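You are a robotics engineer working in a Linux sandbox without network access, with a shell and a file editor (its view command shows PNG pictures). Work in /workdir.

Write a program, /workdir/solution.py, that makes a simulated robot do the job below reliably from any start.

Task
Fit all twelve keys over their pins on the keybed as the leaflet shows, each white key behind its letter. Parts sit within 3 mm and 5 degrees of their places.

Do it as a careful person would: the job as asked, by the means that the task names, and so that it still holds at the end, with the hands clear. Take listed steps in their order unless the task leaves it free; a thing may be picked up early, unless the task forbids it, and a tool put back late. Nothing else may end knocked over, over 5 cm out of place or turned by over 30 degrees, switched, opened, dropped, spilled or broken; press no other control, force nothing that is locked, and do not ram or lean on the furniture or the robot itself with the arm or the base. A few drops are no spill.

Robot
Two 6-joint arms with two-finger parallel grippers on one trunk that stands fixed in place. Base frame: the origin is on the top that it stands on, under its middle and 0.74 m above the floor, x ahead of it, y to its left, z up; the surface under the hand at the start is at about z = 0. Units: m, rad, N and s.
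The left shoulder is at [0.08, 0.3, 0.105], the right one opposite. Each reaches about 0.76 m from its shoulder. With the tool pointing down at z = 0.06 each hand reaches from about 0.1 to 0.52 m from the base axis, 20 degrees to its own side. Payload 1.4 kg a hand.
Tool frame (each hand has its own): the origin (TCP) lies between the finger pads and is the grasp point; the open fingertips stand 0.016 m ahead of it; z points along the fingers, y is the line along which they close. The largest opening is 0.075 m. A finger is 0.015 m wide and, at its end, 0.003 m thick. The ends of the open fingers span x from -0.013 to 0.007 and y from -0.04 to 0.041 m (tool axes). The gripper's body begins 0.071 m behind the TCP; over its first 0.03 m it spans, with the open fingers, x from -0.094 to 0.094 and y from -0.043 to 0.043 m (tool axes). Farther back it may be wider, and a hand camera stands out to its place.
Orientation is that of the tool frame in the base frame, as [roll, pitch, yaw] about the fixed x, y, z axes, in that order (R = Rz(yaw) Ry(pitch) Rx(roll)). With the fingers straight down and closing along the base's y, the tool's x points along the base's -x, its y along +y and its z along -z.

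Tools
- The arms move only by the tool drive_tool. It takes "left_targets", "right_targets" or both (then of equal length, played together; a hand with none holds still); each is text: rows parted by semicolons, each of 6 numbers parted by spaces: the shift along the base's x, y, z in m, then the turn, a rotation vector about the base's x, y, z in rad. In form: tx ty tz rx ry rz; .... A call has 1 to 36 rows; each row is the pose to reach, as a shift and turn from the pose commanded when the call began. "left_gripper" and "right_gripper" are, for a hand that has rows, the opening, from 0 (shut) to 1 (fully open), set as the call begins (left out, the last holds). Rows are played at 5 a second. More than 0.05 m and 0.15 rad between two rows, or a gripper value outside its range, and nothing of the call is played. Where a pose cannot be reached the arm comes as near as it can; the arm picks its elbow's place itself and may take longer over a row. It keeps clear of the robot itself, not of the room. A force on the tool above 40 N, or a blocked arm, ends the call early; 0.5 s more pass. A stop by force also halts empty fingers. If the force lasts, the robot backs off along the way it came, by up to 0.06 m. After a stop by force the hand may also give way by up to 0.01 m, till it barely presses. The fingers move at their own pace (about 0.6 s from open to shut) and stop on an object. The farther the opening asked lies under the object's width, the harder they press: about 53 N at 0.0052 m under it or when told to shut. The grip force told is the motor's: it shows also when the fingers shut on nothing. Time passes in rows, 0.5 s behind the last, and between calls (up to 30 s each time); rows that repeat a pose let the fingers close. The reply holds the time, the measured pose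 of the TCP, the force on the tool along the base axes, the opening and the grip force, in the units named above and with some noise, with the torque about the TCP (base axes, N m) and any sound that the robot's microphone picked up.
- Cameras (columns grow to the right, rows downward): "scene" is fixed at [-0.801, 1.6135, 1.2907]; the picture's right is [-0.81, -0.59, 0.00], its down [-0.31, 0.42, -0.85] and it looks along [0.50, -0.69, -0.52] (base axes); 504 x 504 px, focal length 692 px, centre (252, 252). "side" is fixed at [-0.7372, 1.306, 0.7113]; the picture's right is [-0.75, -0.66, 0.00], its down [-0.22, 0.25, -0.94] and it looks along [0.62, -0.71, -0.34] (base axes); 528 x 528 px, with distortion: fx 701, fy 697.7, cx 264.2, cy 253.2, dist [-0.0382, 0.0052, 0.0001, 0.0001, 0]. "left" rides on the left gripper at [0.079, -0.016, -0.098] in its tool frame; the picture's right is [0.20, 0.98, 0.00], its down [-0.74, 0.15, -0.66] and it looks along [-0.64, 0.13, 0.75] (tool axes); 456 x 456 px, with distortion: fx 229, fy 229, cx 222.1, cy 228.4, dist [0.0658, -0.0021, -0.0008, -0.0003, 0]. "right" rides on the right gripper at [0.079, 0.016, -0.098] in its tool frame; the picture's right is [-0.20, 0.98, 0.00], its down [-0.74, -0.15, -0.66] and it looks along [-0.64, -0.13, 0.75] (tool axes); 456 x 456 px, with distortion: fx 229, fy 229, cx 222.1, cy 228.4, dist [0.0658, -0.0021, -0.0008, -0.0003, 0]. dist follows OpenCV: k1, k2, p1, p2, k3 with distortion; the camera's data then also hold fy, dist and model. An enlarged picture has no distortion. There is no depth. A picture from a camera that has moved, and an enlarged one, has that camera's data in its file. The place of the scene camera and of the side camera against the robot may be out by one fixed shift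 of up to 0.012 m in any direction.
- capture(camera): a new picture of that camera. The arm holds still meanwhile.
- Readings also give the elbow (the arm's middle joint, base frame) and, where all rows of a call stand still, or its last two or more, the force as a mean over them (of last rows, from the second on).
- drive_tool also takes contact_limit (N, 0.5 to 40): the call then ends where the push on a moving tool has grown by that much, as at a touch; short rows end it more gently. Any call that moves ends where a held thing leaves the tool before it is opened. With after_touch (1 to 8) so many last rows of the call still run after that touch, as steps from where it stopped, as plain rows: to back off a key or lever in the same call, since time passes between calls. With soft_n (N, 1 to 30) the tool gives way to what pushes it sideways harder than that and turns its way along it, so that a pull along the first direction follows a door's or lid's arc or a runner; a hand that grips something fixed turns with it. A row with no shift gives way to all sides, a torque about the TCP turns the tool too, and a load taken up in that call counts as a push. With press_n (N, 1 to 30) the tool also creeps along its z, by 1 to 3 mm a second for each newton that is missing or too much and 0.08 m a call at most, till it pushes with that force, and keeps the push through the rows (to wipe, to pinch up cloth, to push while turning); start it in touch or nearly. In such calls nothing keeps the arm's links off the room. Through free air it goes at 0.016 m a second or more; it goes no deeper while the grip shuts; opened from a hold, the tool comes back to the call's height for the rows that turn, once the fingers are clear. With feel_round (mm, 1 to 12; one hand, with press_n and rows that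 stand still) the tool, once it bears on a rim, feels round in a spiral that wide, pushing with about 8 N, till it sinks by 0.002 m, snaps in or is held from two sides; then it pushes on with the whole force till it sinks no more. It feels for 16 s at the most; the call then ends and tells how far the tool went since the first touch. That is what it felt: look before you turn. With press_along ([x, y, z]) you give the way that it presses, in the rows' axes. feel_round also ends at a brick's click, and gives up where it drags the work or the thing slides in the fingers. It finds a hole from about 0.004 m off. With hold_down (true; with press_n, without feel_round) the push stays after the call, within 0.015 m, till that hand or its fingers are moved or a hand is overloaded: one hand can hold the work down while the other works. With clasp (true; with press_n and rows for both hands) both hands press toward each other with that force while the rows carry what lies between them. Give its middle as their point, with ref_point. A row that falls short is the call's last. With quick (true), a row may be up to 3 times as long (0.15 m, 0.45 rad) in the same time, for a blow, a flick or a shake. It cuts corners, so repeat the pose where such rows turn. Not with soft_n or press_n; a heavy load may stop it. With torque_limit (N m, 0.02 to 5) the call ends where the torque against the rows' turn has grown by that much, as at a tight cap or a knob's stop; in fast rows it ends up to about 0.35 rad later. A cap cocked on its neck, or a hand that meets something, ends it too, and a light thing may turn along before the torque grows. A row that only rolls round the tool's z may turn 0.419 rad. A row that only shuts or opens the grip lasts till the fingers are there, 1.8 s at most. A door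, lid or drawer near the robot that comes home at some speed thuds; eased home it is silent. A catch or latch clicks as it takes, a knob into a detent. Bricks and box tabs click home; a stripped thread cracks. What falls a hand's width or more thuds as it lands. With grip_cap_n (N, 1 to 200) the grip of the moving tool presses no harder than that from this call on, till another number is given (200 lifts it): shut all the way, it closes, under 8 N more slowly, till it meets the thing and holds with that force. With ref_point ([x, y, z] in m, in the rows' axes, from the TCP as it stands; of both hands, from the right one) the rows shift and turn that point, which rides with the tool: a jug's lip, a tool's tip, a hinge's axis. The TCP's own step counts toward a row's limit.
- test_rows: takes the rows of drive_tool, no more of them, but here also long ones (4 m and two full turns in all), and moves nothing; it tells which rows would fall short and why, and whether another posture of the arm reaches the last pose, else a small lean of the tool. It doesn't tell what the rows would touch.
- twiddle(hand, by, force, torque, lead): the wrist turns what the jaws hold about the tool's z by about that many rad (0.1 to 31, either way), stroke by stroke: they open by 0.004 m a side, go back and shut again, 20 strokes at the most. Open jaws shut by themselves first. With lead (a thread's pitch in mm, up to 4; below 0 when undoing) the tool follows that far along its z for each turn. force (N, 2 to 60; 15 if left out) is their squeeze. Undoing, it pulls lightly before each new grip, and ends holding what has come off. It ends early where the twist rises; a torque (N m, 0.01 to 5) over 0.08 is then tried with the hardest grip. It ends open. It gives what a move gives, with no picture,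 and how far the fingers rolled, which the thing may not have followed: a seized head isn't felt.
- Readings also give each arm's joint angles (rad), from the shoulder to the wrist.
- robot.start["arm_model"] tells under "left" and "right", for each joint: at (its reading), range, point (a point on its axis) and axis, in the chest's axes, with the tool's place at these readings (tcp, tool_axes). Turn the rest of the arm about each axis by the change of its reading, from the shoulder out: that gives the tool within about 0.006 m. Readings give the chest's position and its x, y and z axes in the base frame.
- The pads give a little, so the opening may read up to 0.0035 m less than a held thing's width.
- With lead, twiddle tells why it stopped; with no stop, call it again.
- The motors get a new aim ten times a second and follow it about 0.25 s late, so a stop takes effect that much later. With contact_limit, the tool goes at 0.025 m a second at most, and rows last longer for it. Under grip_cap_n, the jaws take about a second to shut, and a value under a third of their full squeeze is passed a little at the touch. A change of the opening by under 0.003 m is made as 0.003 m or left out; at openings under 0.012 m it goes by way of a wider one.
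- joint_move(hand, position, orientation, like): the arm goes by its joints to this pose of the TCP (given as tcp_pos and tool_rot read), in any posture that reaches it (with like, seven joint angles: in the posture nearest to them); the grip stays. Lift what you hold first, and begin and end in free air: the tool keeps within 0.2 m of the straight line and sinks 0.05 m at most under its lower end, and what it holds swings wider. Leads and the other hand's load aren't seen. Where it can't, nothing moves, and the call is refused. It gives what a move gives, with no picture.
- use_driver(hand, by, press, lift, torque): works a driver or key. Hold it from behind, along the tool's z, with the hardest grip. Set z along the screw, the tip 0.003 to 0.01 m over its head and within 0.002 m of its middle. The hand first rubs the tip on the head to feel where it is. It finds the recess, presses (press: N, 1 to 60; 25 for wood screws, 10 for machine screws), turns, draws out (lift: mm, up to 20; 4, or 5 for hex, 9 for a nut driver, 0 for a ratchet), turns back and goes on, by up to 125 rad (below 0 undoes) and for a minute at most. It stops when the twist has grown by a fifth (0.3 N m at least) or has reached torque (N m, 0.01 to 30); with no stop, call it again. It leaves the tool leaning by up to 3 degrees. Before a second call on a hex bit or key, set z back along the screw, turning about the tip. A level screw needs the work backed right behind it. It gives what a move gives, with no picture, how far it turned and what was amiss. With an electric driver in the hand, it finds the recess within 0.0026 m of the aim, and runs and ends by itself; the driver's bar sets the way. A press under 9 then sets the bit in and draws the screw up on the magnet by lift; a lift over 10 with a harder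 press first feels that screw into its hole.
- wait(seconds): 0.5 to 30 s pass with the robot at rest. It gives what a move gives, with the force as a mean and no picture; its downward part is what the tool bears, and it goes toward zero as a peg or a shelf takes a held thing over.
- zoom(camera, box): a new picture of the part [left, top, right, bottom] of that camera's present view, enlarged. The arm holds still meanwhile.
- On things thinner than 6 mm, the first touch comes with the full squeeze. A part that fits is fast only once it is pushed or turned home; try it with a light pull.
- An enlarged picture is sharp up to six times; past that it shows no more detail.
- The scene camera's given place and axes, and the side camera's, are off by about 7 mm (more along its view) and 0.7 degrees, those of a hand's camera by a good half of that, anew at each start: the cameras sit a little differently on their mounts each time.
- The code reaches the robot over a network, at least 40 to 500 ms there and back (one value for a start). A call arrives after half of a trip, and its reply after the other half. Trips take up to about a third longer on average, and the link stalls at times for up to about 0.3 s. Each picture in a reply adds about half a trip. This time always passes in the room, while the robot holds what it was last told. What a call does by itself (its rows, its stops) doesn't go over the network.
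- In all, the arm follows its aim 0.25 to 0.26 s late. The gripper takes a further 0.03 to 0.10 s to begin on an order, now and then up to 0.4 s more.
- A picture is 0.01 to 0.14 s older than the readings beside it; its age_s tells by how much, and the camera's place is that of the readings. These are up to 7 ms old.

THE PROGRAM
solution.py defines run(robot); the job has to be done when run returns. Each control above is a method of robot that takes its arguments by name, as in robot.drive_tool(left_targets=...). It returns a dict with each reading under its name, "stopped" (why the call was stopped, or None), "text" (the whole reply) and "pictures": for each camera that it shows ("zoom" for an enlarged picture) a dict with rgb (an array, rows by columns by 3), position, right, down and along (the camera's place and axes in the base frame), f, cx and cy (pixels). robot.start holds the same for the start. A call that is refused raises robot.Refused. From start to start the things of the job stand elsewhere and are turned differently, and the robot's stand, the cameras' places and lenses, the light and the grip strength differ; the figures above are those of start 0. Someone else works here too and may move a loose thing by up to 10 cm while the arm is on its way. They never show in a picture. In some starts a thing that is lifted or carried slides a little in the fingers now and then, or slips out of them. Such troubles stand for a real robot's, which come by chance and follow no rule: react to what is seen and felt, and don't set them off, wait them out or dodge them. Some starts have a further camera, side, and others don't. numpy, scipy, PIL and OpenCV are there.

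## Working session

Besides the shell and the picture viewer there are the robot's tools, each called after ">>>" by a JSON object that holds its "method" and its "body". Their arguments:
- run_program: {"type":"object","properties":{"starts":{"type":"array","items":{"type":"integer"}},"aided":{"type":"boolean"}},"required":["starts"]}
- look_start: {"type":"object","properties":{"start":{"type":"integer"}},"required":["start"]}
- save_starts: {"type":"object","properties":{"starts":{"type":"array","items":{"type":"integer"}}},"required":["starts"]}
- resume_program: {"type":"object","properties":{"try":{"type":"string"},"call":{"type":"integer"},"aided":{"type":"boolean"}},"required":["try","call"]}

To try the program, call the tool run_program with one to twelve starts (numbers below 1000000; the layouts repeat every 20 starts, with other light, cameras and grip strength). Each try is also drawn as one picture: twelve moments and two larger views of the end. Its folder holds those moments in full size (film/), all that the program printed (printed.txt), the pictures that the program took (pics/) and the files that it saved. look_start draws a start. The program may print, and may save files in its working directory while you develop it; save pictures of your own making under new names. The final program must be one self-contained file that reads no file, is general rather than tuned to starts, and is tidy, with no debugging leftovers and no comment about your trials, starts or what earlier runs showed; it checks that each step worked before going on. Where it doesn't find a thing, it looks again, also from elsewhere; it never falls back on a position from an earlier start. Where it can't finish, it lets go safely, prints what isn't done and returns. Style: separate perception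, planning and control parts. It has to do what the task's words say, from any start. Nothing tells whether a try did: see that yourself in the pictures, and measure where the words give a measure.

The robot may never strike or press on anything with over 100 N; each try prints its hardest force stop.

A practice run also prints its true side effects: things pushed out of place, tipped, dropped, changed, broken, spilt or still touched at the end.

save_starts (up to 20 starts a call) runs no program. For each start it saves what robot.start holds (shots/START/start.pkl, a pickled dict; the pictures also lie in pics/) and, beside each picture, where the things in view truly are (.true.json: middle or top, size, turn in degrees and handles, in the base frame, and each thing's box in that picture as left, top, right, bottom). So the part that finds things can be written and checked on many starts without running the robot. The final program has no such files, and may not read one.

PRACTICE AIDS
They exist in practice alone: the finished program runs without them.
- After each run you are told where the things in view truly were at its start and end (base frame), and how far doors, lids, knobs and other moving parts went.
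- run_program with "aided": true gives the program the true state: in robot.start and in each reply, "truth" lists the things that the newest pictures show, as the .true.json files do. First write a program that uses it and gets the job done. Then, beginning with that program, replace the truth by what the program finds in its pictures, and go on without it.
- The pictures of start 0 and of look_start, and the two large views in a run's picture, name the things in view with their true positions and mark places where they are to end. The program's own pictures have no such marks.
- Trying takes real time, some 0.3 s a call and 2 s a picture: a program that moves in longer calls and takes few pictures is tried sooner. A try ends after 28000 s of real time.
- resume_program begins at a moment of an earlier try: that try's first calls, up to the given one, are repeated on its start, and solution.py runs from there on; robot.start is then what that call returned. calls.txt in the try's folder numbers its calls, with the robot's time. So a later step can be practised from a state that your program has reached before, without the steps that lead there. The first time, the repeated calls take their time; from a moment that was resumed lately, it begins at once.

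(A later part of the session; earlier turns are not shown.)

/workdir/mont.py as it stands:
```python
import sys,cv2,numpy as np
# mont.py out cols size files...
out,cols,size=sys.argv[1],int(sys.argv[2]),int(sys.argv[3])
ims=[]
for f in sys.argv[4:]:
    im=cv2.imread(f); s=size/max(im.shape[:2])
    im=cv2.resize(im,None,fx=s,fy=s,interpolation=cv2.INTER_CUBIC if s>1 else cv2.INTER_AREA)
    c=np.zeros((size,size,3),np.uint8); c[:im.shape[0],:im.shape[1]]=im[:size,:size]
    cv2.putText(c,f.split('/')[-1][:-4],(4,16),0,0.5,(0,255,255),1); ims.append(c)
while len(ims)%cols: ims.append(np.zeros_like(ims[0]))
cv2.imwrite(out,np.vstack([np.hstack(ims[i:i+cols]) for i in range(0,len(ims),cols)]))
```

```bash
cd /workdir; head -24 runs/004_start6/printed.txt; python3 -c "
import pickle,numpy as np
np.set_printoptions(precision=4,suppress=True,linewidth=200)
L=pickle.load(open('runs/004_start6/log.pkl','rb'))
for e in L['log'][:36]:
    if e['kind']=='drive':
        print(e['tag'],e['rows'][-1][:3],e['reply']['left_joint angles'],e['reply']['left_opening'])
"; P=runs/004_start6/pics; python3 mont.py pics/m.png 2 700 $(ls $P/*_left.png | sed -n '2p;12p')
```

```text
start [-0.2  0.4  0.4] [2. 2. 2.] [-1.9, 1.7, -1.2] 4.5
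ax1 1 [0.1 0.7 0.5] [2. 2. 4.] [-1.9, 1.2, -1.0] 5.7
ax1 1 [0.2 0.9 0.5] [2. 2. 4.] [-0.9, -0.2, -0.4] 6.6
ax1 1 [0.3 1.5 0. ] [2. 4. 6.] [0.2, -0.5, 0.4] 7.7
ax1 1 [ 0.7  2.2 -0.2] [2. 4. 6.] [0.2, -0.4, 0.7] 8.7
ax1 1 [ 0.3  3.8 -1.2] [6. 8. 7.] [1.4, -2.1, 1.4] 9.8
ax1 1 [ 0.5  4.5 -1.7] [6. 8. 7.] [1.7, -2.1, 0.1] 10.8
ax1 -1 [ 0.5  4.5 -1.7] [6. 8. 7.] [1.5, -2.4, 1.2] 11.9
ax1 -1 [ 0.3  4.2 -1.8] [6. 7. 6.] [-1.1, 0.5, -1.0] 12.8
ax1 -1 [ 0.1  3.5 -1.6] [6. 7. 6.] [-1.8, 1.0, 0.0] 14.0
ax1 -1 [ 0.2  2.9 -1.3] [4. 6. 4.] [-1.1, 1.1, -1.0] 15.1
ax1 -1 [ 1.4  1.8 -0.1] [2. 2. 4.] [-2.0, 1.9, 0.2] 16.2
ax1 -1 [1.3 1.  0.2] [2. 2. 2.] [-2.2, 1.4, -1.0] 17.2
ax1 -1 [ 1.3 -0.1  0. ] [2. 0. 2.] [-1.4, 1.8, -0.1] 18.3
ax1 -1 [ 2.1 -1.6 -1. ] [2. 2. 2.] [-1.4, 1.9, -0.1] 19.4
ax1 1 [ 2.4 -1.3 -0.9] [2. 0. 4.] [0.6, -0.2, 0.4] 20.4
ax1 1 [ 1.3 -0.4 -1.9] [4. 6. 4.] [1.2, -1.8, 1.0] 21.4
ax0 1 [ 1.3  0.1 -1.9] [6. 7. 6.] [-1.2, 1.3, -0.5] 22.5
ax0 1 [ 2.3 -0.1 -0.8] [4. 3. 6.] [-2.8, 1.3, -0.8] 23.5
ax0 1 [ 3.  -0.7 -0.3] [2. 1. 6.] [-2.1, 1.2, -1.0] 24.6
ax0 1 [ 4.4 -1.2  0. ] [2. 1. 6.] [-3.1, 1.3, -1.0] 25.6
ax0 1 [ 5.1 -0.9  0. ] [2. 1. 6.] [-2.6, 1.7, -1.2] 26.7
ax0 1 [ 5.6 -0.9 -0.1] [2. 2. 7.] [-2.3, 1.9, -0.8] 27.7
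ax0 -1 [ 5.6 -1.  -0.1] [2. 0. 7.] [-0.1, -0.4, -0.6] 28.8
 [-0.0319 -0.2269  0.008 ] [0.585, 0.585, 0.0, 1.124, 1.433, 1.566, 0.579] 0.0156
 [ 0.002   0.0007 -0.0363] [0.579, 0.585, 0.0, 1.265, 1.29, 1.571, 0.583] 0.0156
 [-0.001  -0.0009 -0.0002] [0.581, 0.586, 0.0, 1.262, 1.297, 1.571, 0.585] 0.0156
ax1 [0.    0.001 0.   ] [0.581, 0.586, 0.0, 1.262, 1.297, 1.571, 0.585] 0.0156
ax1 [0.    0.001 0.   ] [0.579, 0.586, 0.0, 1.262, 1.297, 1.571, 0.585] 0.0156
ax1 [0.    0.001 0.   ] [0.579, 0.586, 0.0, 1.264, 1.295, 1.571, 0.583] 0.0156
ax1 [0.    0.001 0.   ] [0.578, 0.586, 0.0, 1.264, 1.295, 1.571, 0.583] 0.0156
ax1 [0.    0.001 0.   ] [0.574, 0.586, 0.0, 1.269, 1.295, 1.571, 0.581] 0.0156
ax1 [0.    0.001 0.   ] [0.572, 0.586, 0.0, 1.272, 1.293, 1.571, 0.579] 0.0156
ax1 [ 0.    -0.001  0.   ] [0.572, 0.586, 0.0, 1.272, 1.293, 1.571, 0.579] 0.0156
ax1 [ 0.    -0.001  0.   ] [0.574, 0.586, 0.0, 1.272, 1.293, 1.571, 0.579] 0.0156
ax1 [ 0.    -0.001  0.   ] [0.574, 0.586, 0.0, 1.271, 1.293, 1.571, 0.579] 0.0156
ax1 [ 0.    -0.001  0.   ] [0.576, 0.586, 0.0, 1.269, 1.293, 1.571, 0.579] 0.0156
ax1 [ 0.    -0.001  0.   ] [0.578, 0.588, 0.0, 1.26, 1.295, 1.571, 0.579] 0.0156
ax1 [ 0.    -0.001  0.   ] [0.579, 0.59, 0.0, 1.258, 1.295, 1.571, 0.581] 0.0156
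ax1 [ 0.    -0.001  0.   ] [0.581, 0.592, 0.0, 1.253, 1.297, 1.571, 0.583] 0.0156
ax1 [ 0.    -0.001  0.   ] [0.583, 0.599, 0.0, 1.246, 1.299, 1.571, 0.585] 0.0156
ax1 [0.    0.001 0.   ] [0.583, 0.599, 0.0, 1.246, 1.299, 1.571, 0.585] 0.0156
ax1 [0.    0.001 0.   ] [0.581, 0.599, 0.0, 1.251, 1.297, 1.571, 0.585] 0.0156
ax0 [0.001 0.    0.   ] [0.579, 0.599, 0.0, 1.251, 1.299, 1.571, 0.585] 0.0156
ax0 [0.001 0.    0.   ] [0.579, 0.599, 0.0, 1.248, 1.3, 1.571, 0.585] 0.0156
ax0 [0.001 0.    0.   ] [0.579, 0.6, 0.0, 1.241, 1.302, 1.571, 0.585] 0.0156
ax0 [0.001 0.    0.   ] [0.579, 0.606, 0.0, 1.234, 1.304, 1.571, 0.585] 0.0156
ax0 [0.001 0.    0.   ] [0.578, 0.607, 0.0, 1.229, 1.306, 1.571, 0.583] 0.0156
ax0 [0.001 0.    0.   ] [0.576, 0.609, 0.0, 1.227, 1.307, 1.571, 0.583] 0.0156
```

View /workdir/pics/m.png

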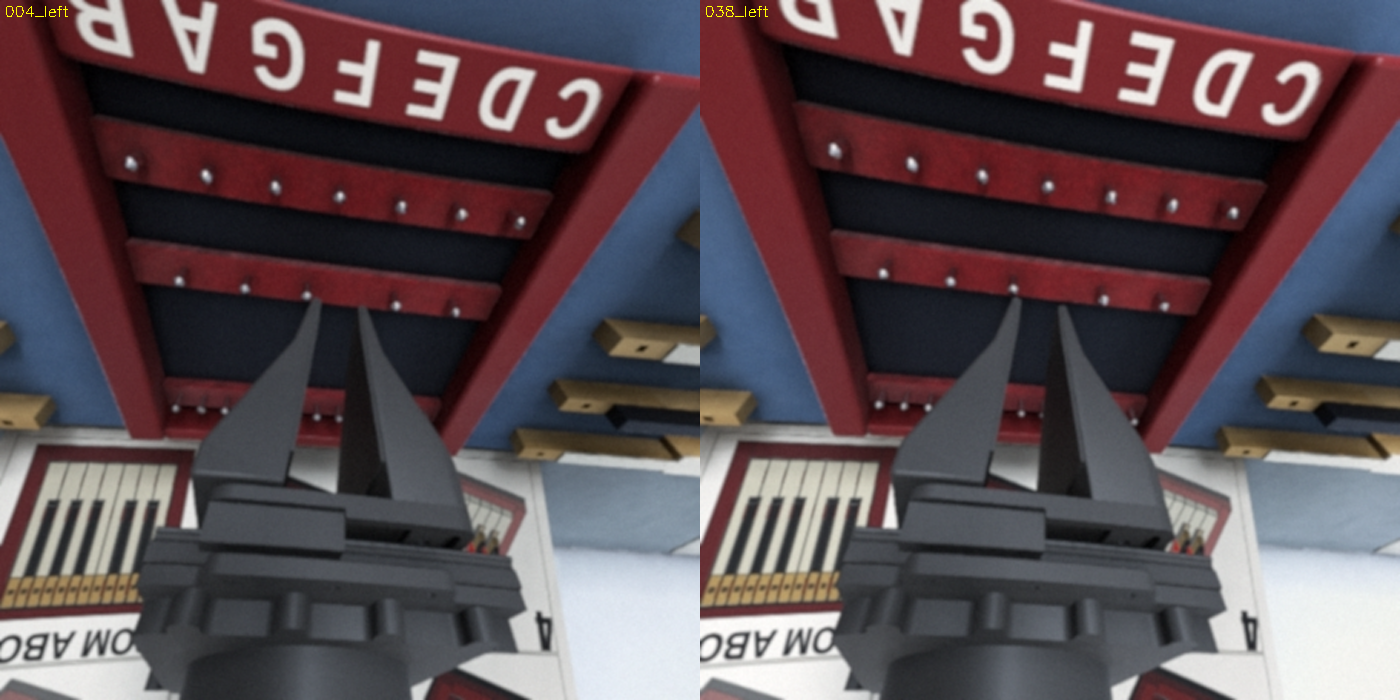

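```bash
cd /workdir; mkdir -p dev; cat > dev/ba0.py <<'EOF'
import pickle,numpy as np,cv2,json
from scipy.spatial.transform import Rotation as Rot
from scipy.optimize import least_squares
np.set_printoptions(precision=2,suppress=True,linewidth=200)
L=pickle.load(open('runs/003_start6/log.pkl','rb'))
pics=[e for e in L['log'] if e['kind']=='pic']
def get(tag,i): return [e for e in pics if e['tag']==tag][i]['pic']
sc=json.load(open('runs/002_start6/pics/006_zoom.json'))
S=456/800
names=dict(pitch=23.5,uf=-58,um=-20,ub=72,wp=30,wpb=30,vi=84,rf0=-66,rf1=-50,rm0=-28,rm1=-12,wr=18,vr=83,us=-79,ws=28,bp=13.7)
def pts(P):
    d={}
    for i,n in enumerate('CDEFGAB'): d[n]=[P['uf'],(3-i)*P['pitch'],P['wp']]
    for s in (1,3,6,8,10): d[f'm{s}']=[P['um'],(5.5-s)*P['bp'],P['wp']]
    for s in range(12): d[f'b{s}']=[P['ub'],(5.5-s)*P['bp'],P['wpb']]
    for n,sg in (('L',1),('R',-1)):
        d[n+'of']=[-101,104*sg,36]; d[n+'ob']=[101,104*sg,36]; d[n+'if']=[-101,P['vi']*sg,36]; d[n+'ib']=[101,P['vi']*sg,36]
        for r in ('rf0','rf1','rm0','rm1'): d[n+r]=[P[r],P['vr']*sg,P['wr']]
        d[n+'s']=[P['us'],P['vi']*sg,P['ws']]
    return d
obs=[]
def add(v,pic,off,s,**k):
    for n,(x,y) in k.items(): obs.append((v,n,((x-off[0])*s-pic['cx'])/pic['f'],((y-off[1])*s-pic['cy'])/pic['f']))
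add(0,sc,(560,560),504/560,Lof=(598,806),Lob=(820,617),Rob=(1092,779),Rof=(876,1000),Rif=(851,984),Rib=(1070,763),Lib=(841,628),Lif=(620,820),C=(692,793),D=(722,813),E=(752,833),F=(784,854),G=(816,875),A=(849,897),B=(882,919),m1=(753,758),m3=(789,781),m6=(844,817),m8=(882,840),m10=(919,864),b0=(826,666),b11=(1027,787))
add(1,get('v1',1),(0,0),S,B=(352,338),A=(486,358),G=(613,377),F=(736,395),m10=(425,559),m8=(551,574),m6=(671,588),Rrf0=(289,259),Rrf1=(305,366),Rrm0=(331,484),Rrm1=(341,563),Rs=(253,158))
add(1,get('v1',2),(800,0),S,F=(821,394),E=(940,411),D=(1056,429),C=(1168,446),m3=(933,609),m1=(1052,623),Lrf0=(1230,393),Lrf1=(1190,481),Lrm0=(1144,578),Lrm1=(1119,644),Ls=(1280,321),Lof=(1473,213))
add(1,get('v1',3),(0,800),S,b10=(155,1299),b6=(334,1312),b2=(512,1327))
add(2,get('v7',2),(800,800),S,b0=(1126,1201),b1=(1099,1278),b2=(1073,1347),b3=(1050,1409),b4=(1030,1464),Lob=(1363,1050),Lib=(1305,1178))
cams=[sc,get('v1',0),get('v7',0)]
O=np.array([.382,.07,.012])
C0=[((np.array(c['position'])-O)*1000,np.array([c['right'],c['down'],c['along']])) for c in cams]
keys=list(names)
def res(x):
    P=dict(zip(keys,x)); d=pts(P); r=[]
    for v,n,a,b in obs:
        c=x[len(keys)+6*v:][:6]; R=Rot.from_rotvec(c[3:]/57.3).as_matrix()@C0[v][1]
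        q=R@(np.array(d[n])-C0[v][0]-c[:3]); r+=[(q[0]/q[2]-a)*q[2],(q[1]/q[2]-b)*q[2]]
    return np.r_[r,x[len(keys):]*0.001]
s=least_squares(res,np.r_[list(names.values()),np.zeros(18)])
print({k:round(v,1) for k,v in zip(keys,s.x)}); print(s.x[len(keys):].reshape(3,6)); print(np.abs(s.fun).max(),s.fun.std())
for o,r in zip(obs,s.fun[:2*len(obs)].reshape(-1,2)):
    if np.abs(r).max()>0.6: print(o[:2],r)
EOF
python3 dev/ba0.py
```

```text
{'pitch': np.float64(23.9), 'uf': np.float64(-57.3), 'um': np.float64(-13.4), 'ub': np.float64(73.2), 'wp': np.float64(33.0), 'wpb': np.float64(32.5), 'vi': np.float64(86.4), 'rf0': np.float64(-105.2), 'rf1': np.float64(-104.7), 'rm0': np.float64(-104.0), 'rm1': np.float64(-103.4), 'wr': np.float64(193.2), 'vr': np.float64(2.5), 'us': np.float64(-82.0), 'ws': np.float64(27.4), 'bp': np.float64(13.9)}
[[ 10.38   2.12 -19.66   0.9    0.06  -0.65]
 [ -6.11  17.66  10.51  -0.45   4.93  -3.6 ]
 [ 10.14  -5.57  10.63  -3.96   1.63  -1.98]]
7.283238957311889 1.5013130237181862
(0, 'Lob') [ 0.67 -0.42]
(0, 'Rob') [ 1.07 -0.17]
(0, 'Rof') [ 1.36 -0.42]
(0, 'Rif') [ 1.16 -1.25]
(0, 'Rib') [-0.47  0.63]
(0, 'Lib') [1.   0.72]
(0, 'Lif') [0.51 0.73]
(0, 'C') [-0.63 -0.16]
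(0, 'G') [-0.01  0.75]
(0, 'A') [-0.18  0.66]
(0, 'B') [-0.02  0.79]
(0, 'm1') [-0.7  -0.66]
(0, 'm3') [-0.97 -0.67]
(0, 'm6') [-1.15 -1.03]
(0, 'm8') [-1.5  -0.35]
(0, 'm10') [-0.83  0.04]
(1, 'B') [1.72 2.78]
(1, 'A') [0.11 1.73]
(1, 'G') [-0.5   0.82]
(1, 'F') [-0.69  0.06]
(1, 'm10') [3.67 1.44]
(1, 'm8') [2.86 0.91]
(1, 'm6') [3.02 0.57]
(1, 'Rs') [1.06 4.29]
(1, 'F') [-0.81  0.22]
(1, 'D') [ 0.19 -1.22]
(1, 'C') [ 1.29 -1.92]
(1, 'm3') [3.22 0.17]
(1, 'm1') [ 2.78 -0.27]
(1, 'Ls') [ 2.69 -3.94]
(1, 'Lof') [ 0.69 -3.16]
(1, 'b10') [-6.67 -1.34]
(1, 'b6') [-6.53 -0.44]
(1, 'b2') [-7.28 -0.27]
(2, 'Lob') [0.07 0.76]
(2, 'Lib') [ 0.31 -0.96]
```

```bash
cd /workdir; sed -i 's/b10=(155,1299),b6=(334,1312),b2=(512,1327)/b9=(155,1299),b5=(334,1312),b1=(512,1327)/; s/return np.r_\[r,x\[len(keys):\]\*0.001\]/return np.r_[r,x[len(keys):]*0.001,(P["vr"]-82.5)*3]/' dev/ba0.py; python3 dev/ba0.py
```

```text
{'pitch': np.float64(23.9), 'uf': np.float64(-55.2), 'um': np.float64(-11.4), 'ub': np.float64(74.1), 'wp': np.float64(31.0), 'wpb': np.float64(31.4), 'vi': np.float64(87.1), 'rf0': np.float64(-65.5), 'rf1': np.float64(-47.4), 'rm0': np.float64(-23.7), 'rm1': np.float64(-5.6), 'wr': np.float64(26.6), 'vr': np.float64(82.5), 'us': np.float64(-79.0), 'ws': np.float64(22.9), 'bp': np.float64(13.9)}
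[[ 15.11  -4.05 -20.6    0.85   0.44  -0.69]
 [ -3.25   5.9    7.52   0.06   0.77  -3.47]
 [120.93  -8.5   13.82 -11.65  30.89  21.86]]
1.4486528758606605 0.4048675473356896
(0, 'Rif') [ 0.45 -0.89]
(0, 'Rib') [-0.43  0.79]
(0, 'Lif') [-0.84  0.52]
(0, 'E') [0.79 0.44]
(0, 'G') [0.37 0.62]
(0, 'm6') [-0.69 -1.02]
(0, 'm8') [-1.09 -0.36]
(1, 'm6') [1.31 0.14]
(1, 'Rs') [-0.64 -0.09]
(1, 'm3') [1.24 0.42]
(1, 'Lrm1') [-0.88 -0.03]
(1, 'b5') [1.45 0.29]
```

```bash
cd /workdir; cat > dev/core.py <<'EOF'
import numpy as np, cv2
from scipy.spatial.transform import Rotation as Rot
np.set_printoptions(precision=2,suppress=True,linewidth=200)
def pose(p=(0,0,0),R=None):
    T=np.eye(4); T[:3,3]=p
    if R is not None: T[:3,:3]=R
    return T
def rot(v): return Rot.from_rotvec(v).as_matrix()
def inv(T): return pose(-T[:3,:3].T@T[:3,3],T[:3,:3].T)
def app(T,P): return np.asarray(P,float)@T[:3,:3].T+T[:3,3]
def twist(x): return pose(x[:3],rot(np.radians(x[3:])))
def untwist(T): return np.r_[T[:3,3],np.degrees(Rot.from_matrix(T[:3,:3]).as_rotvec())]
class Pic:
    def __init__(s,d):
        s.rgb=np.asarray(d['rgb']); s.f=d['f']; s.fy=d.get('fy',d['f']); s.cx=d['cx']; s.cy=d['cy']
        s.dist=np.array(d.get('dist',np.zeros(5)),float)
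        U,_,V=np.linalg.svd(np.array([d['right'],d['down'],d['along']]).T)
        s.T=pose(np.array(d['position'])*1000,U@V); s.img=s.rgb.astype(np.float32); s.off=-0.5
    def project(s,P):
        z=np.maximum(P[...,2],1e-3); x=P[...,0]/z; y=P[...,1]/z; k1,k2,p1,p2,k3=s.dist
        r=np.minimum(x*x+y*y,4); g=1+r*(k1+r*(k2+r*k3))
        return np.stack([s.f*(x*g+2*p1*x*y+p2*(r+2*x*x))+s.cx+s.off,s.fy*(y*g+p1*(r+2*y*y)+2*p2*x*y)+s.cy+s.off],-1)
    def sample(s,px,img=None):
        px=px.astype(np.float32); return cv2.remap(s.img if img is None else img,px[...,0],px[...,1],cv2.INTER_CUBIC,borderMode=cv2.BORDER_REPLICATE)
def rectify(pic,Tcam,z,u0,u1,v0,v1,res=3):
    u,v=np.meshgrid(np.arange(u1,u0,-1/res),np.arange(v1,v0,-1/res),indexing='ij')
    P=app(inv(Tcam),np.stack([u,v,0*u+z],-1)); px=pic.project(P).astype(np.float32)
    return cv2.remap(pic.rgb,px[...,0],px[...,1],cv2.INTER_CUBIC)
BLUE,RED,DARK,WHITE,WOOD,BLACK,GREY,NONE=range(8)
COL=np.array([[70,105,160],[140,40,50],[32,36,48],[215,215,215],[190,155,100],[25,25,30],[75,76,82],[0,0,0]],float)
def box_edges(boxes,step=3.):
    """samples: point on axis, tangent, box idx, radius"""
    P=[];T=[];I=[];R=[];F=[]
    for i,b in enumerate(boxes):
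        lo,hi,r=np.array(b[0],float),np.array(b[1],float),b[3]
        for a in range(3):
            n=b[4][a] if len(b)>4 else max(1,int((hi[a]-lo[a])/step))
            t=(np.arange(n)+.5)/n; c,d=(a+1)%3,(a+2)%3
            for sc in(0,1):
                for sd in (0,1):
                    p=np.zeros((n,3)); p[:,a]=lo[a]+t*(hi[a]-lo[a]); p[:,c]=hi[c]-r if sc else lo[c]+r; p[:,d]=hi[d]-r if sd else lo[d]+r
                    o=np.zeros(3); o[c]=2*sc-1; o[d]=2*sd-1
                    P.append(p);T.append(np.tile(np.eye(3)[a],(n,1)));I+= [i]*n;R+=[r]*n;F.append(np.tile(o,(n,1)))
    return np.vstack(P),np.vstack(T),np.array(I),np.array(R),np.vstack(F)
def cast(boxes,o,D):
    lo=np.array([b[0] for b in boxes],float);hi=np.array([b[1] for b in boxes],float)
    iD=1/np.where(np.abs(D)<1e-9,1e-9,D)[:,None]
    a=(lo-o)*iD;b=(hi-o)*iD; tn=np.minimum(a,b).max(2);tf=np.maximum(a,b).min(2)
    tn=np.where((tn<tf)&(tn>0),tn,np.inf); i=tn.argmin(1); t=tn[np.arange(len(D)),i]
    return t,np.where(np.isfinite(t),i,-1)
def silhouette(P,T,R,F,o):
    N=np.cross(P-o,T); N/=np.linalg.norm(N,axis=1)[:,None]
    N*=np.where((N*F).sum(1)<0,-1,1)[:,None]
    return P+N*R[:,None],N
def observe(pic,Toc,boxes,rng,step=3.,mask=None,extra=(),wide=2.5):
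    """Toc camera in the object's frame; returns sample idx, pixel found, normal"""
    P,T,I,R,F=box_edges(boxes,step); o=Toc[:3,3]
    S0=P+F*R[:,None]; _,N=silhouette(P,T,R,F,o); S,_=silhouette(P,T,R,F,o)
    Tco=inv(Toc); Sc=app(Tco,S); px=pic.project(Sc); h,w=pic.rgb.shape[:2]
    ok=(Sc[:,2]>10)&(px>4).all(1)&(px[:,0]<w-5)&(px[:,1]<h-5)&((Sc[:,:2]**2).sum(1)<3*Sc[:,2]**2)
    if mask is not None: ok&=~mask[np.clip(px[:,1].astype(int),0,h-1),np.clip(px[:,0].astype(int),0,w-1)]
    idx=np.nonzero(ok)[0]; allb=list(boxes)+list(extra); mats=np.array([b[2] for b in allb]+[NONE])
    d=np.linalg.norm(S0[idx]-o,axis=1); e=(Sc[idx,2]/pic.f)[:,None]*N[idx]
    hit=[cast(allb,o,S0[idx]+k*e-o) for k in (-wide,-0.1,0.1,wide)]
    m=[mats[x[1]] for x in hit]
    good=(m[0]==m[1])&(m[2]==m[3])&(m[1]!=m[2])&(m[2]!=NONE)&(m[1]!=NONE)&(hit[1][1]==I[idx])&(np.abs(hit[1][0]-1)*d<1.5)
    idx=idx[good];A=m[1][good];B=m[2][good]
    if not len(idx): return idx,np.zeros((0,2)),np.zeros((0,2)),A,B
    t=pic.project(app(Tco,S[idx]+.1*T[idx]))-px[idx]; t/=np.linalg.norm(t,axis=1)[:,None]; n=t[:,::-1]*[1,-1]
    n*=np.sign(((pic.project(app(Tco,S[idx]+.1*N[idx]))-px[idx])*n).sum(1))[:,None]
    s=np.arange(-rng-4,rng+4.01,.5)
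    prof=sum(pic.sample(px[idx][:,None]+s[None,:,None]*n[:,None]+k*t[:,None]) for k in(-1.2,0,1.2))/3
    W=COL[B]-COL[A]; W/=np.linalg.norm(W,axis=1)[:,None]
    g=(prof*W[:,None]).sum(2); ks=np.arange(-6,7)*.5; ker=ks*np.exp(-ks**2/2/1.0**2); ker/=ker[ks>0].sum()
    G=cv2.filter2D(g.astype(np.float32),-1,ker[None].astype(np.float32),borderType=cv2.BORDER_REPLICATE)
    sc=G*np.exp(-.5*(s/rng)**2); sc[:,:8]=0; sc[:,-8:]=0
    j=sc.argmax(1).clip(1,len(s)-2); r=np.arange(len(j)); a,b,c=G[r,j-1],G[r,j],G[r,j+1]
    fine=(b>=a)&(b>=c)&(b>0.12*np.linalg.norm(COL[B]-COL[A],axis=1))
    off=s[j]+.5*.5*(a-c)/np.minimum(a-2*b+c,-1e-6)
    return idx[fine],(px[idx]+off[:,None]*n)[fine],n[fine],A[fine],B[fine]
def residual(pic,Toc,boxes,ob,step=3.,E=None):
    P,T,I,R,F=E if E is not None else box_edges(boxes,step); i=ob[0]
    S,_=silhouette(P[i],T[i],R[i],F[i],Toc[:3,3])
    return ((pic.project(app(inv(Toc),S))-ob[1])*ob[2]).sum(1)
def draw(pic,Toc,boxes,ob=None,k=2,step=3.):
    im=cv2.resize(pic.rgb[:,:,::-1],None,fx=k,fy=k,interpolation=cv2.INTER_CUBIC)
    if ob is not None:
        r=residual(pic,Toc,boxes,ob,step)
        for p,n,e in zip(ob[1],ob[2],r):
            q=((p+.5)*k-.5)*16; q2=((p+n*e*5+.5)*k-.5)*16
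            cv2.line(im,tuple(q.astype(int)),tuple(q2.astype(int)),(0,255,255),1,cv2.LINE_AA,4); cv2.circle(im,tuple(q.astype(int)),16,(0,255,0),-1,cv2.LINE_AA,4)
    return im
def gripmask(pic,T,opening):
    """rough; T tool in camera frame"""
    m=np.zeros(pic.rgb.shape[:2],np.uint8); g=opening/2
    hulls=[[(x,s*y,z) for x,y,z in [(-16,g-5,21),(11,g-5,21),(-16,g+9,21),(11,g+9,21),(-60,g-5,-72),(22,g-5,-72),(-60,g+38,-72),(22,g+38,-72),(22,g+34,-45),(22,g-5,-45)]] for s in(1,-1)]
    hulls.append([(x,y,z) for x in(-90,25) for y in(-62,62) for z in(-55,-130)])
    for h in hulls:
        h=np.array(h,float); q=np.vstack([h[:,None]*t+h[None]*(1-t) for t in(0,.25,.5)]).reshape(-1,3); q=app(T,q); q=q[q[:,2]>5]
        cv2.fillConvexPoly(m,cv2.convexHull(pic.project(q).clip(-3000,3000).astype(np.int32)),1)
    return m>0
def toolpose(reply,h): return pose(np.array(reply[h+'_tcp_pos'])*1000,Rot.from_euler('xyz',reply[h+'_tool_rot']).as_matrix())
EOF
cat > dev/pins.py <<'EOF'
import sys; sys.path.insert(0,'dev')
from core import *
import pickle
L=pickle.load(open('runs/003_start6/log.pkl','rb'))
pics=[e for e in L['log'] if e['kind']=='pic']
ims=[]
for e in pics:
    if 'box' in e: continue
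    p=Pic(e['pic']); m=gripmask(p,inv(p.T)@toolpose(e['reply'],'left'),e['reply']['left_opening']*1000)
    im=p.rgb[:,:,::-1].copy(); im[m]=im[m]//2+np.array([0,60,0],np.uint8)
    Toc=inv(pose([382,70,12]))@p.T
    for q in p.project(app(inv(Toc),[[u,v,36] for u in(-101,101) for v in(-104,104)]+[[-55,(3-i)*23.9,31] for i in range(7)])): cv2.circle(im,tuple(q.astype(int)),3,(0,255,255),1)
    ims.append(im)
cv2.imwrite('pics/m.png',np.vstack([np.hstack(ims[:3]),np.hstack(ims[3:6]),np.hstack(ims[6:9])]))
EOF
python3 dev/pins.py
```

```text
(no output)
```

View /workdir/pics/m.png

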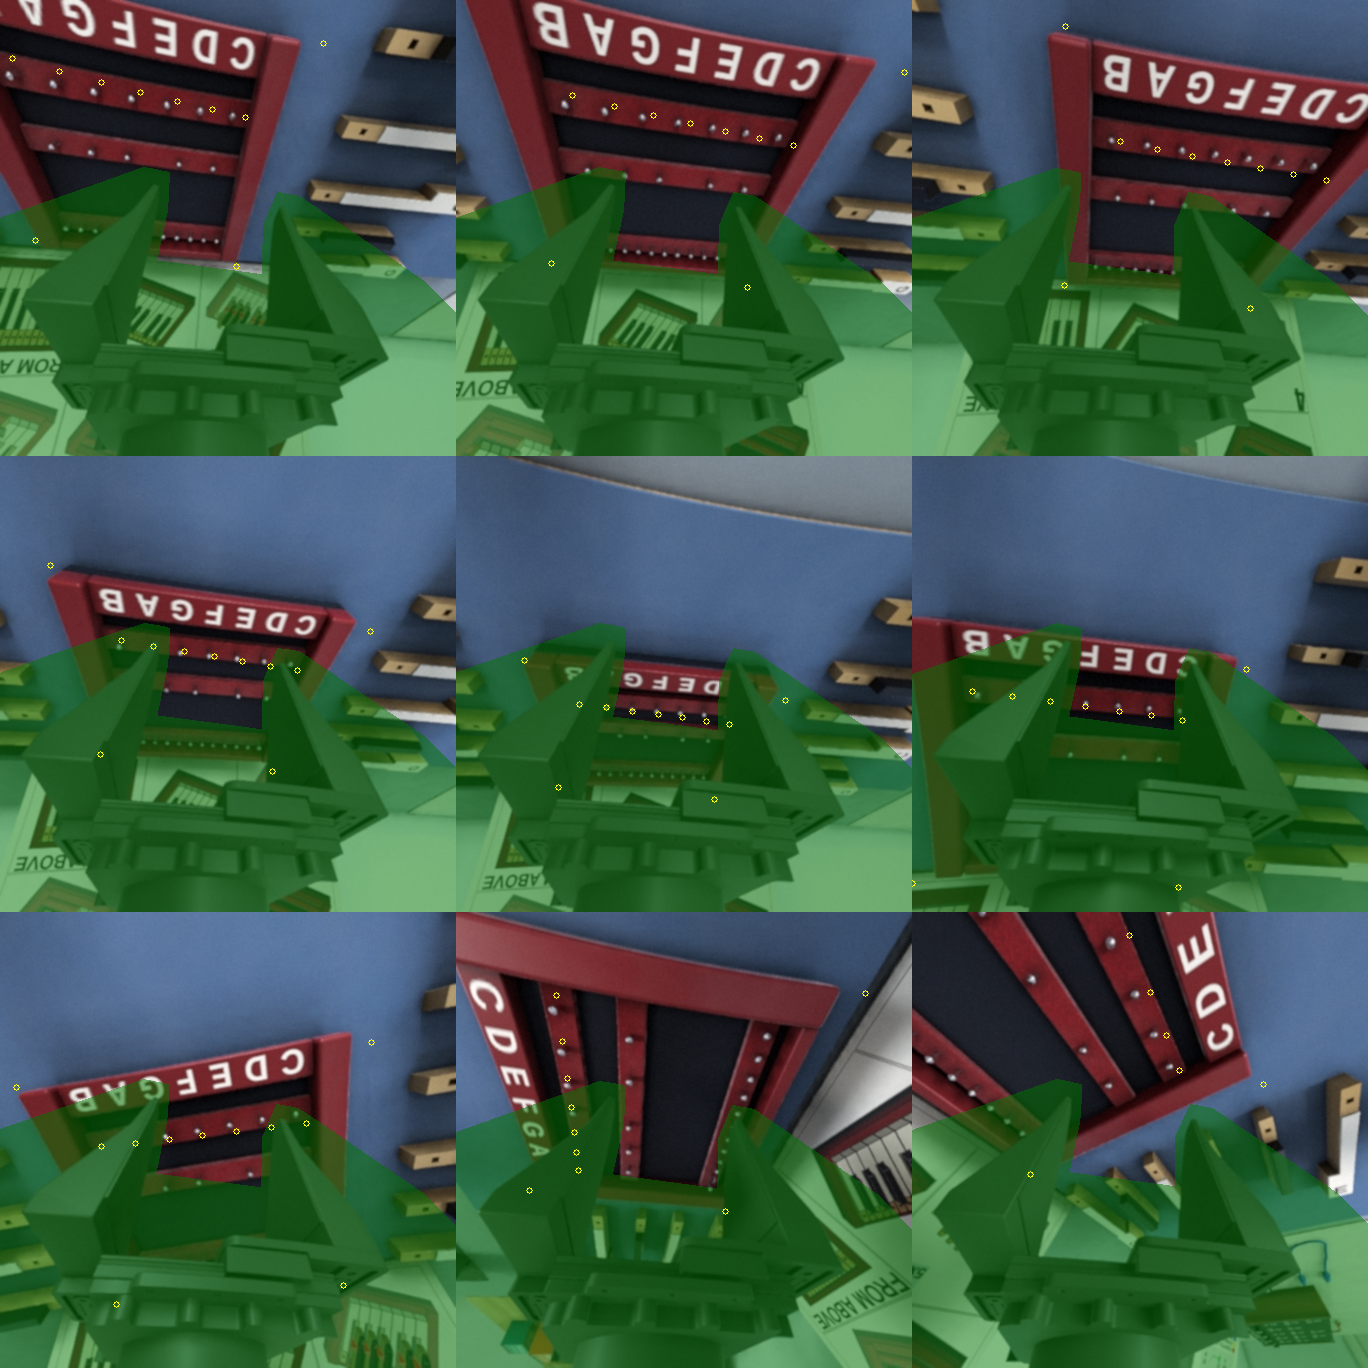

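```bash
cd /workdir; python3 - <<'EOF'
import cv2,numpy as np,glob
a=cv2.imread('runs/003_start6/pics/035_left.png'); b=cv2.imread(sorted(glob.glob('runs/004_start6/pics/*_left.png'))[1])
out=[]
for im in (a,b):
    im=(255*(im/255.)**0.6).astype(np.uint8)
    im=cv2.resize(im[170:456,10:410],None,fx=4,fy=4,interpolation=cv2.INTER_CUBIC)
    out.append(im[:880])
cv2.imwrite('pics/m.png',np.vstack(out))
EOF
```

```text
(no output)
```

View /workdir/pics/m.png

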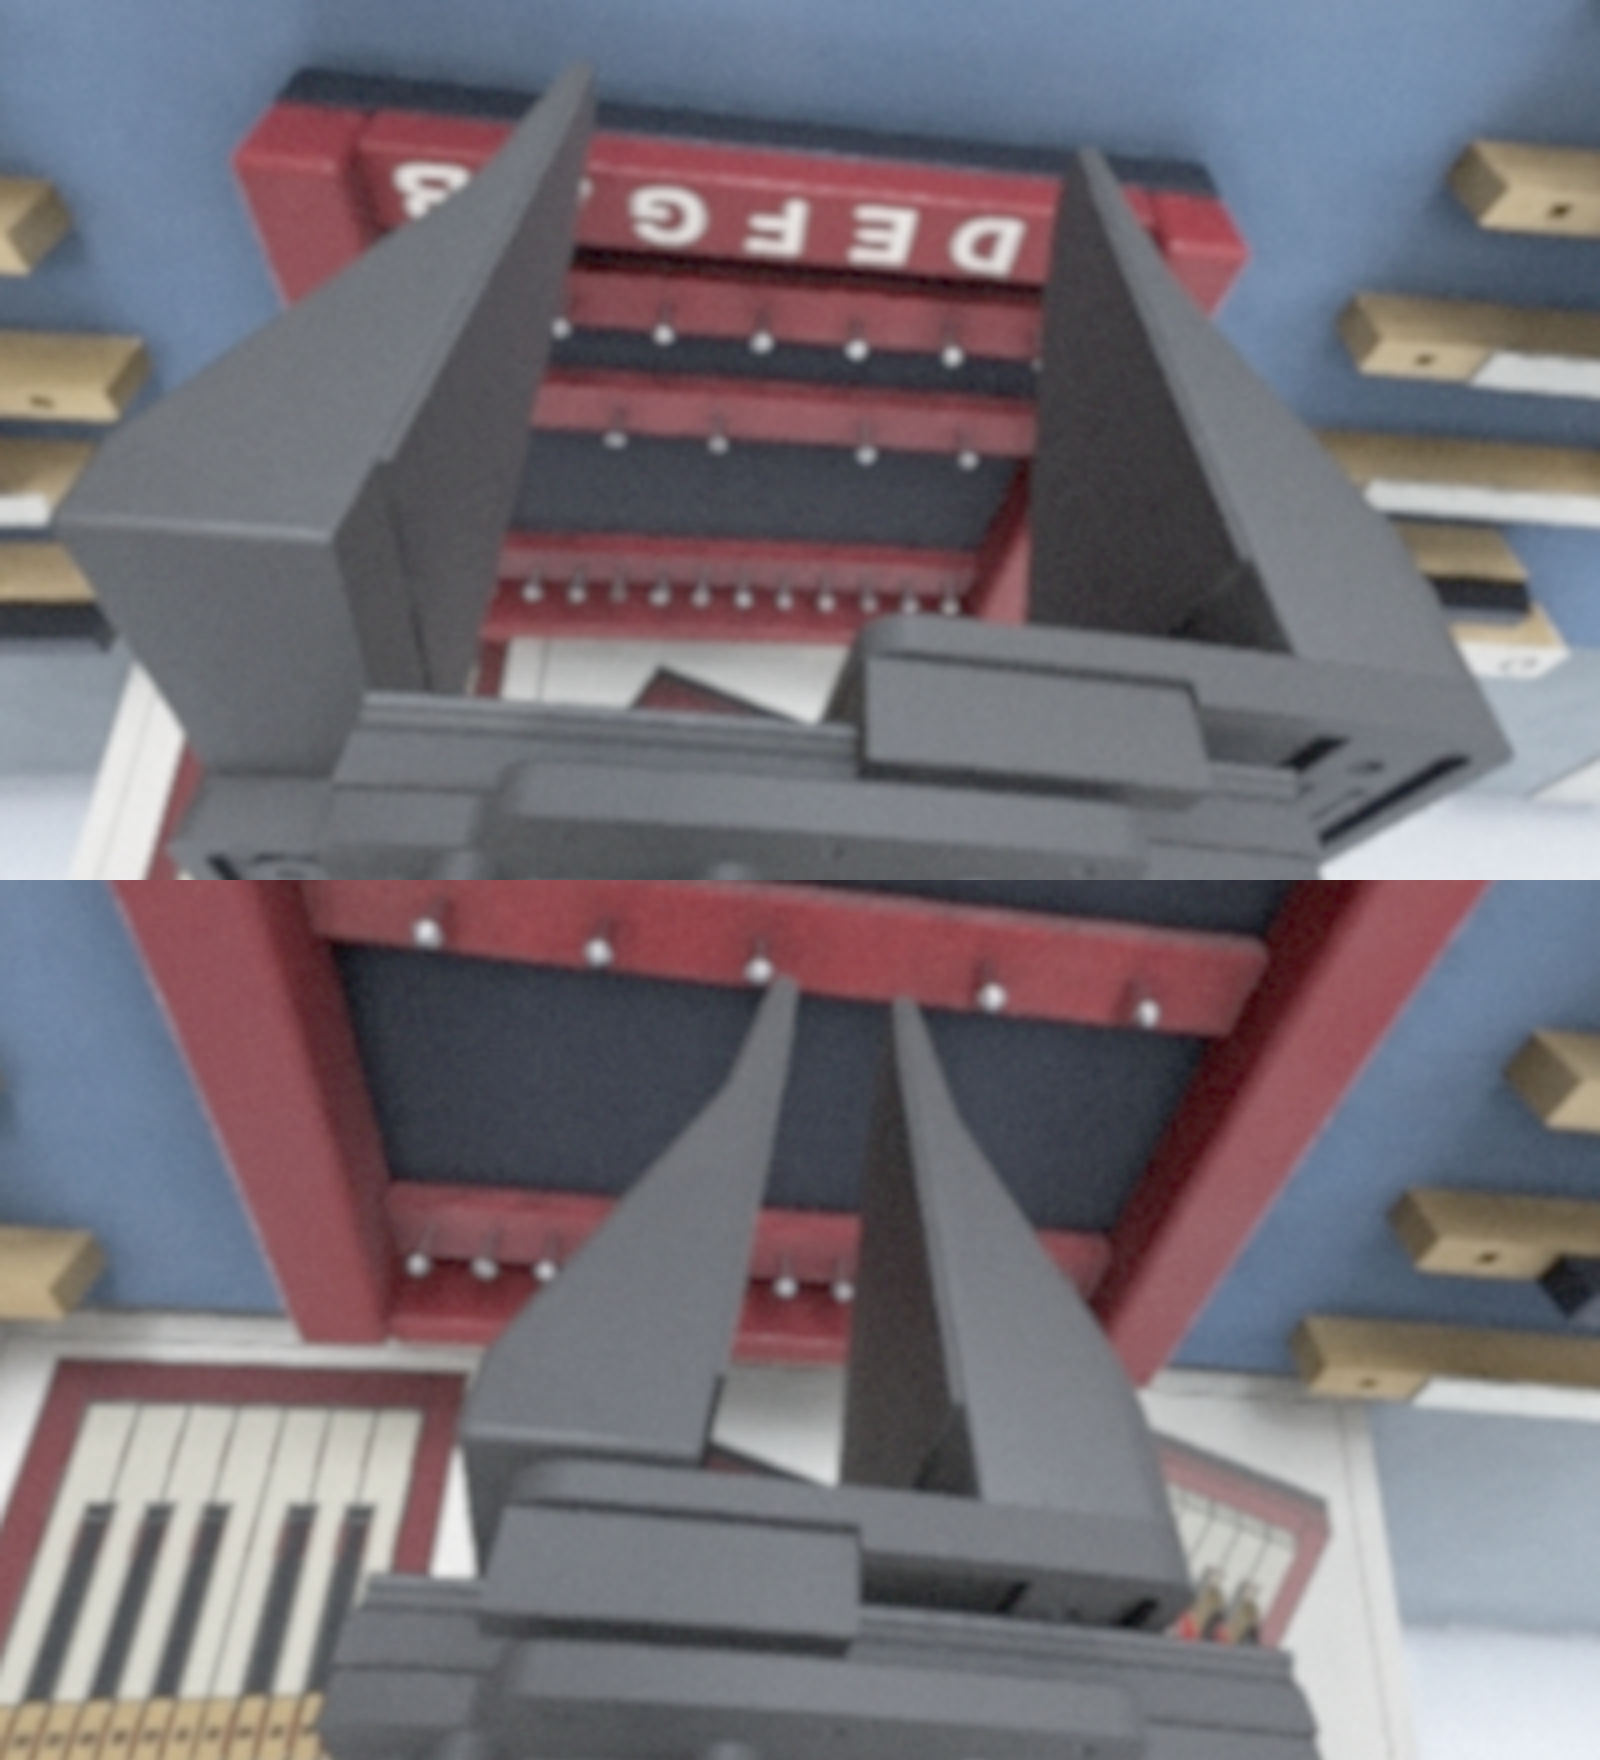

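```bash
cd /workdir; cat > dev/fing.py <<'EOF'
import sys; sys.path.insert(0,'dev')
from core import *
import pickle
L=pickle.load(open('runs/003_start6/log.pkl','rb'))
e=[e for e in L['log'] if e['kind']=='pic'][0]; p=Pic(e['pic']); Ttc=inv(toolpose(e['reply'],'left'))@p.T
print(Ttc)
K=np.array([[p.f,0,p.cx],[0,p.f,p.cy],[0,0,1]])
def ray(X,Y): 
    n=cv2.undistortPoints(np.array([[[10+X/4,170+Y/4]]],float),K,p.dist)[0,0]; return Ttc[:3,:3]@np.r_[n,1]
for nm,s,a,b in [('tip',-1,(588,65),(788,978)),('outer base',-1,(57,522),(462,1438)),('inner base',-1,(333,541),(703,1455)),('pad end',-1,(385,460),(722,1377)),('knee',-1,(110,435),(495,1352)),
  ('tip',1,(1085,148),(903,997)),('pad end',1,(1245,557),(960,1400)),('outer base',1,(1512,752),(1190,1592)),('inner base',1,(1292,652),(982,1500)),('far',1,(1030,625),(840,1483))]:
    r1=ray(*a); r2=ray(b[0],b[1]-880); d=np.array([0,s*(74.9-15.6)/2,0])
    t=np.linalg.lstsq(np.c_[r1,-r2],d,rcond=None)[0]; P=Ttc[:3,3]+r1*t[0]; print(nm,s,P-[0,s*74.9/2,0],r1*t[0]-r2*t[1]-d)
EOF
python3 dev/fing.py
```

```text
[[  0.2   -0.74  -0.64  78.  ]
 [  0.98   0.15   0.13 -16.2 ]
 [ -0.    -0.66   0.75 -98.52]
 [  0.     0.     0.     1.  ]]
tip -1 [ 1.32 -1.93 20.18] [-0.32  0.   -0.21]
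outer base -1 [  0.91 -25.6  -56.85] [0.17 0.   0.32]
inner base -1 [  2.53  -5.55 -57.59] [0.05 0.   0.09]
pad end -1 [  2.05  -4.72 -49.49] [0.09 0.   0.14]
knee -1 [  3.77 -24.74 -50.68] [0.01 0.   0.01]
tip 1 [ 1.89  0.43 20.39] [ 0.04 -0.    0.02]
pad end 1 [  1.68   2.92 -49.06] [-0.05 -0.   -0.08]
outer base 1 [  1.93  21.64 -64.84] [-0.02 -0.   -0.05]
inner base 1 [  1.89   3.98 -58.39] [ 0.17 -0.    0.34]
far 1 [-51.77   1.58 -30.77] [-0.1  -0.   -0.19]
```

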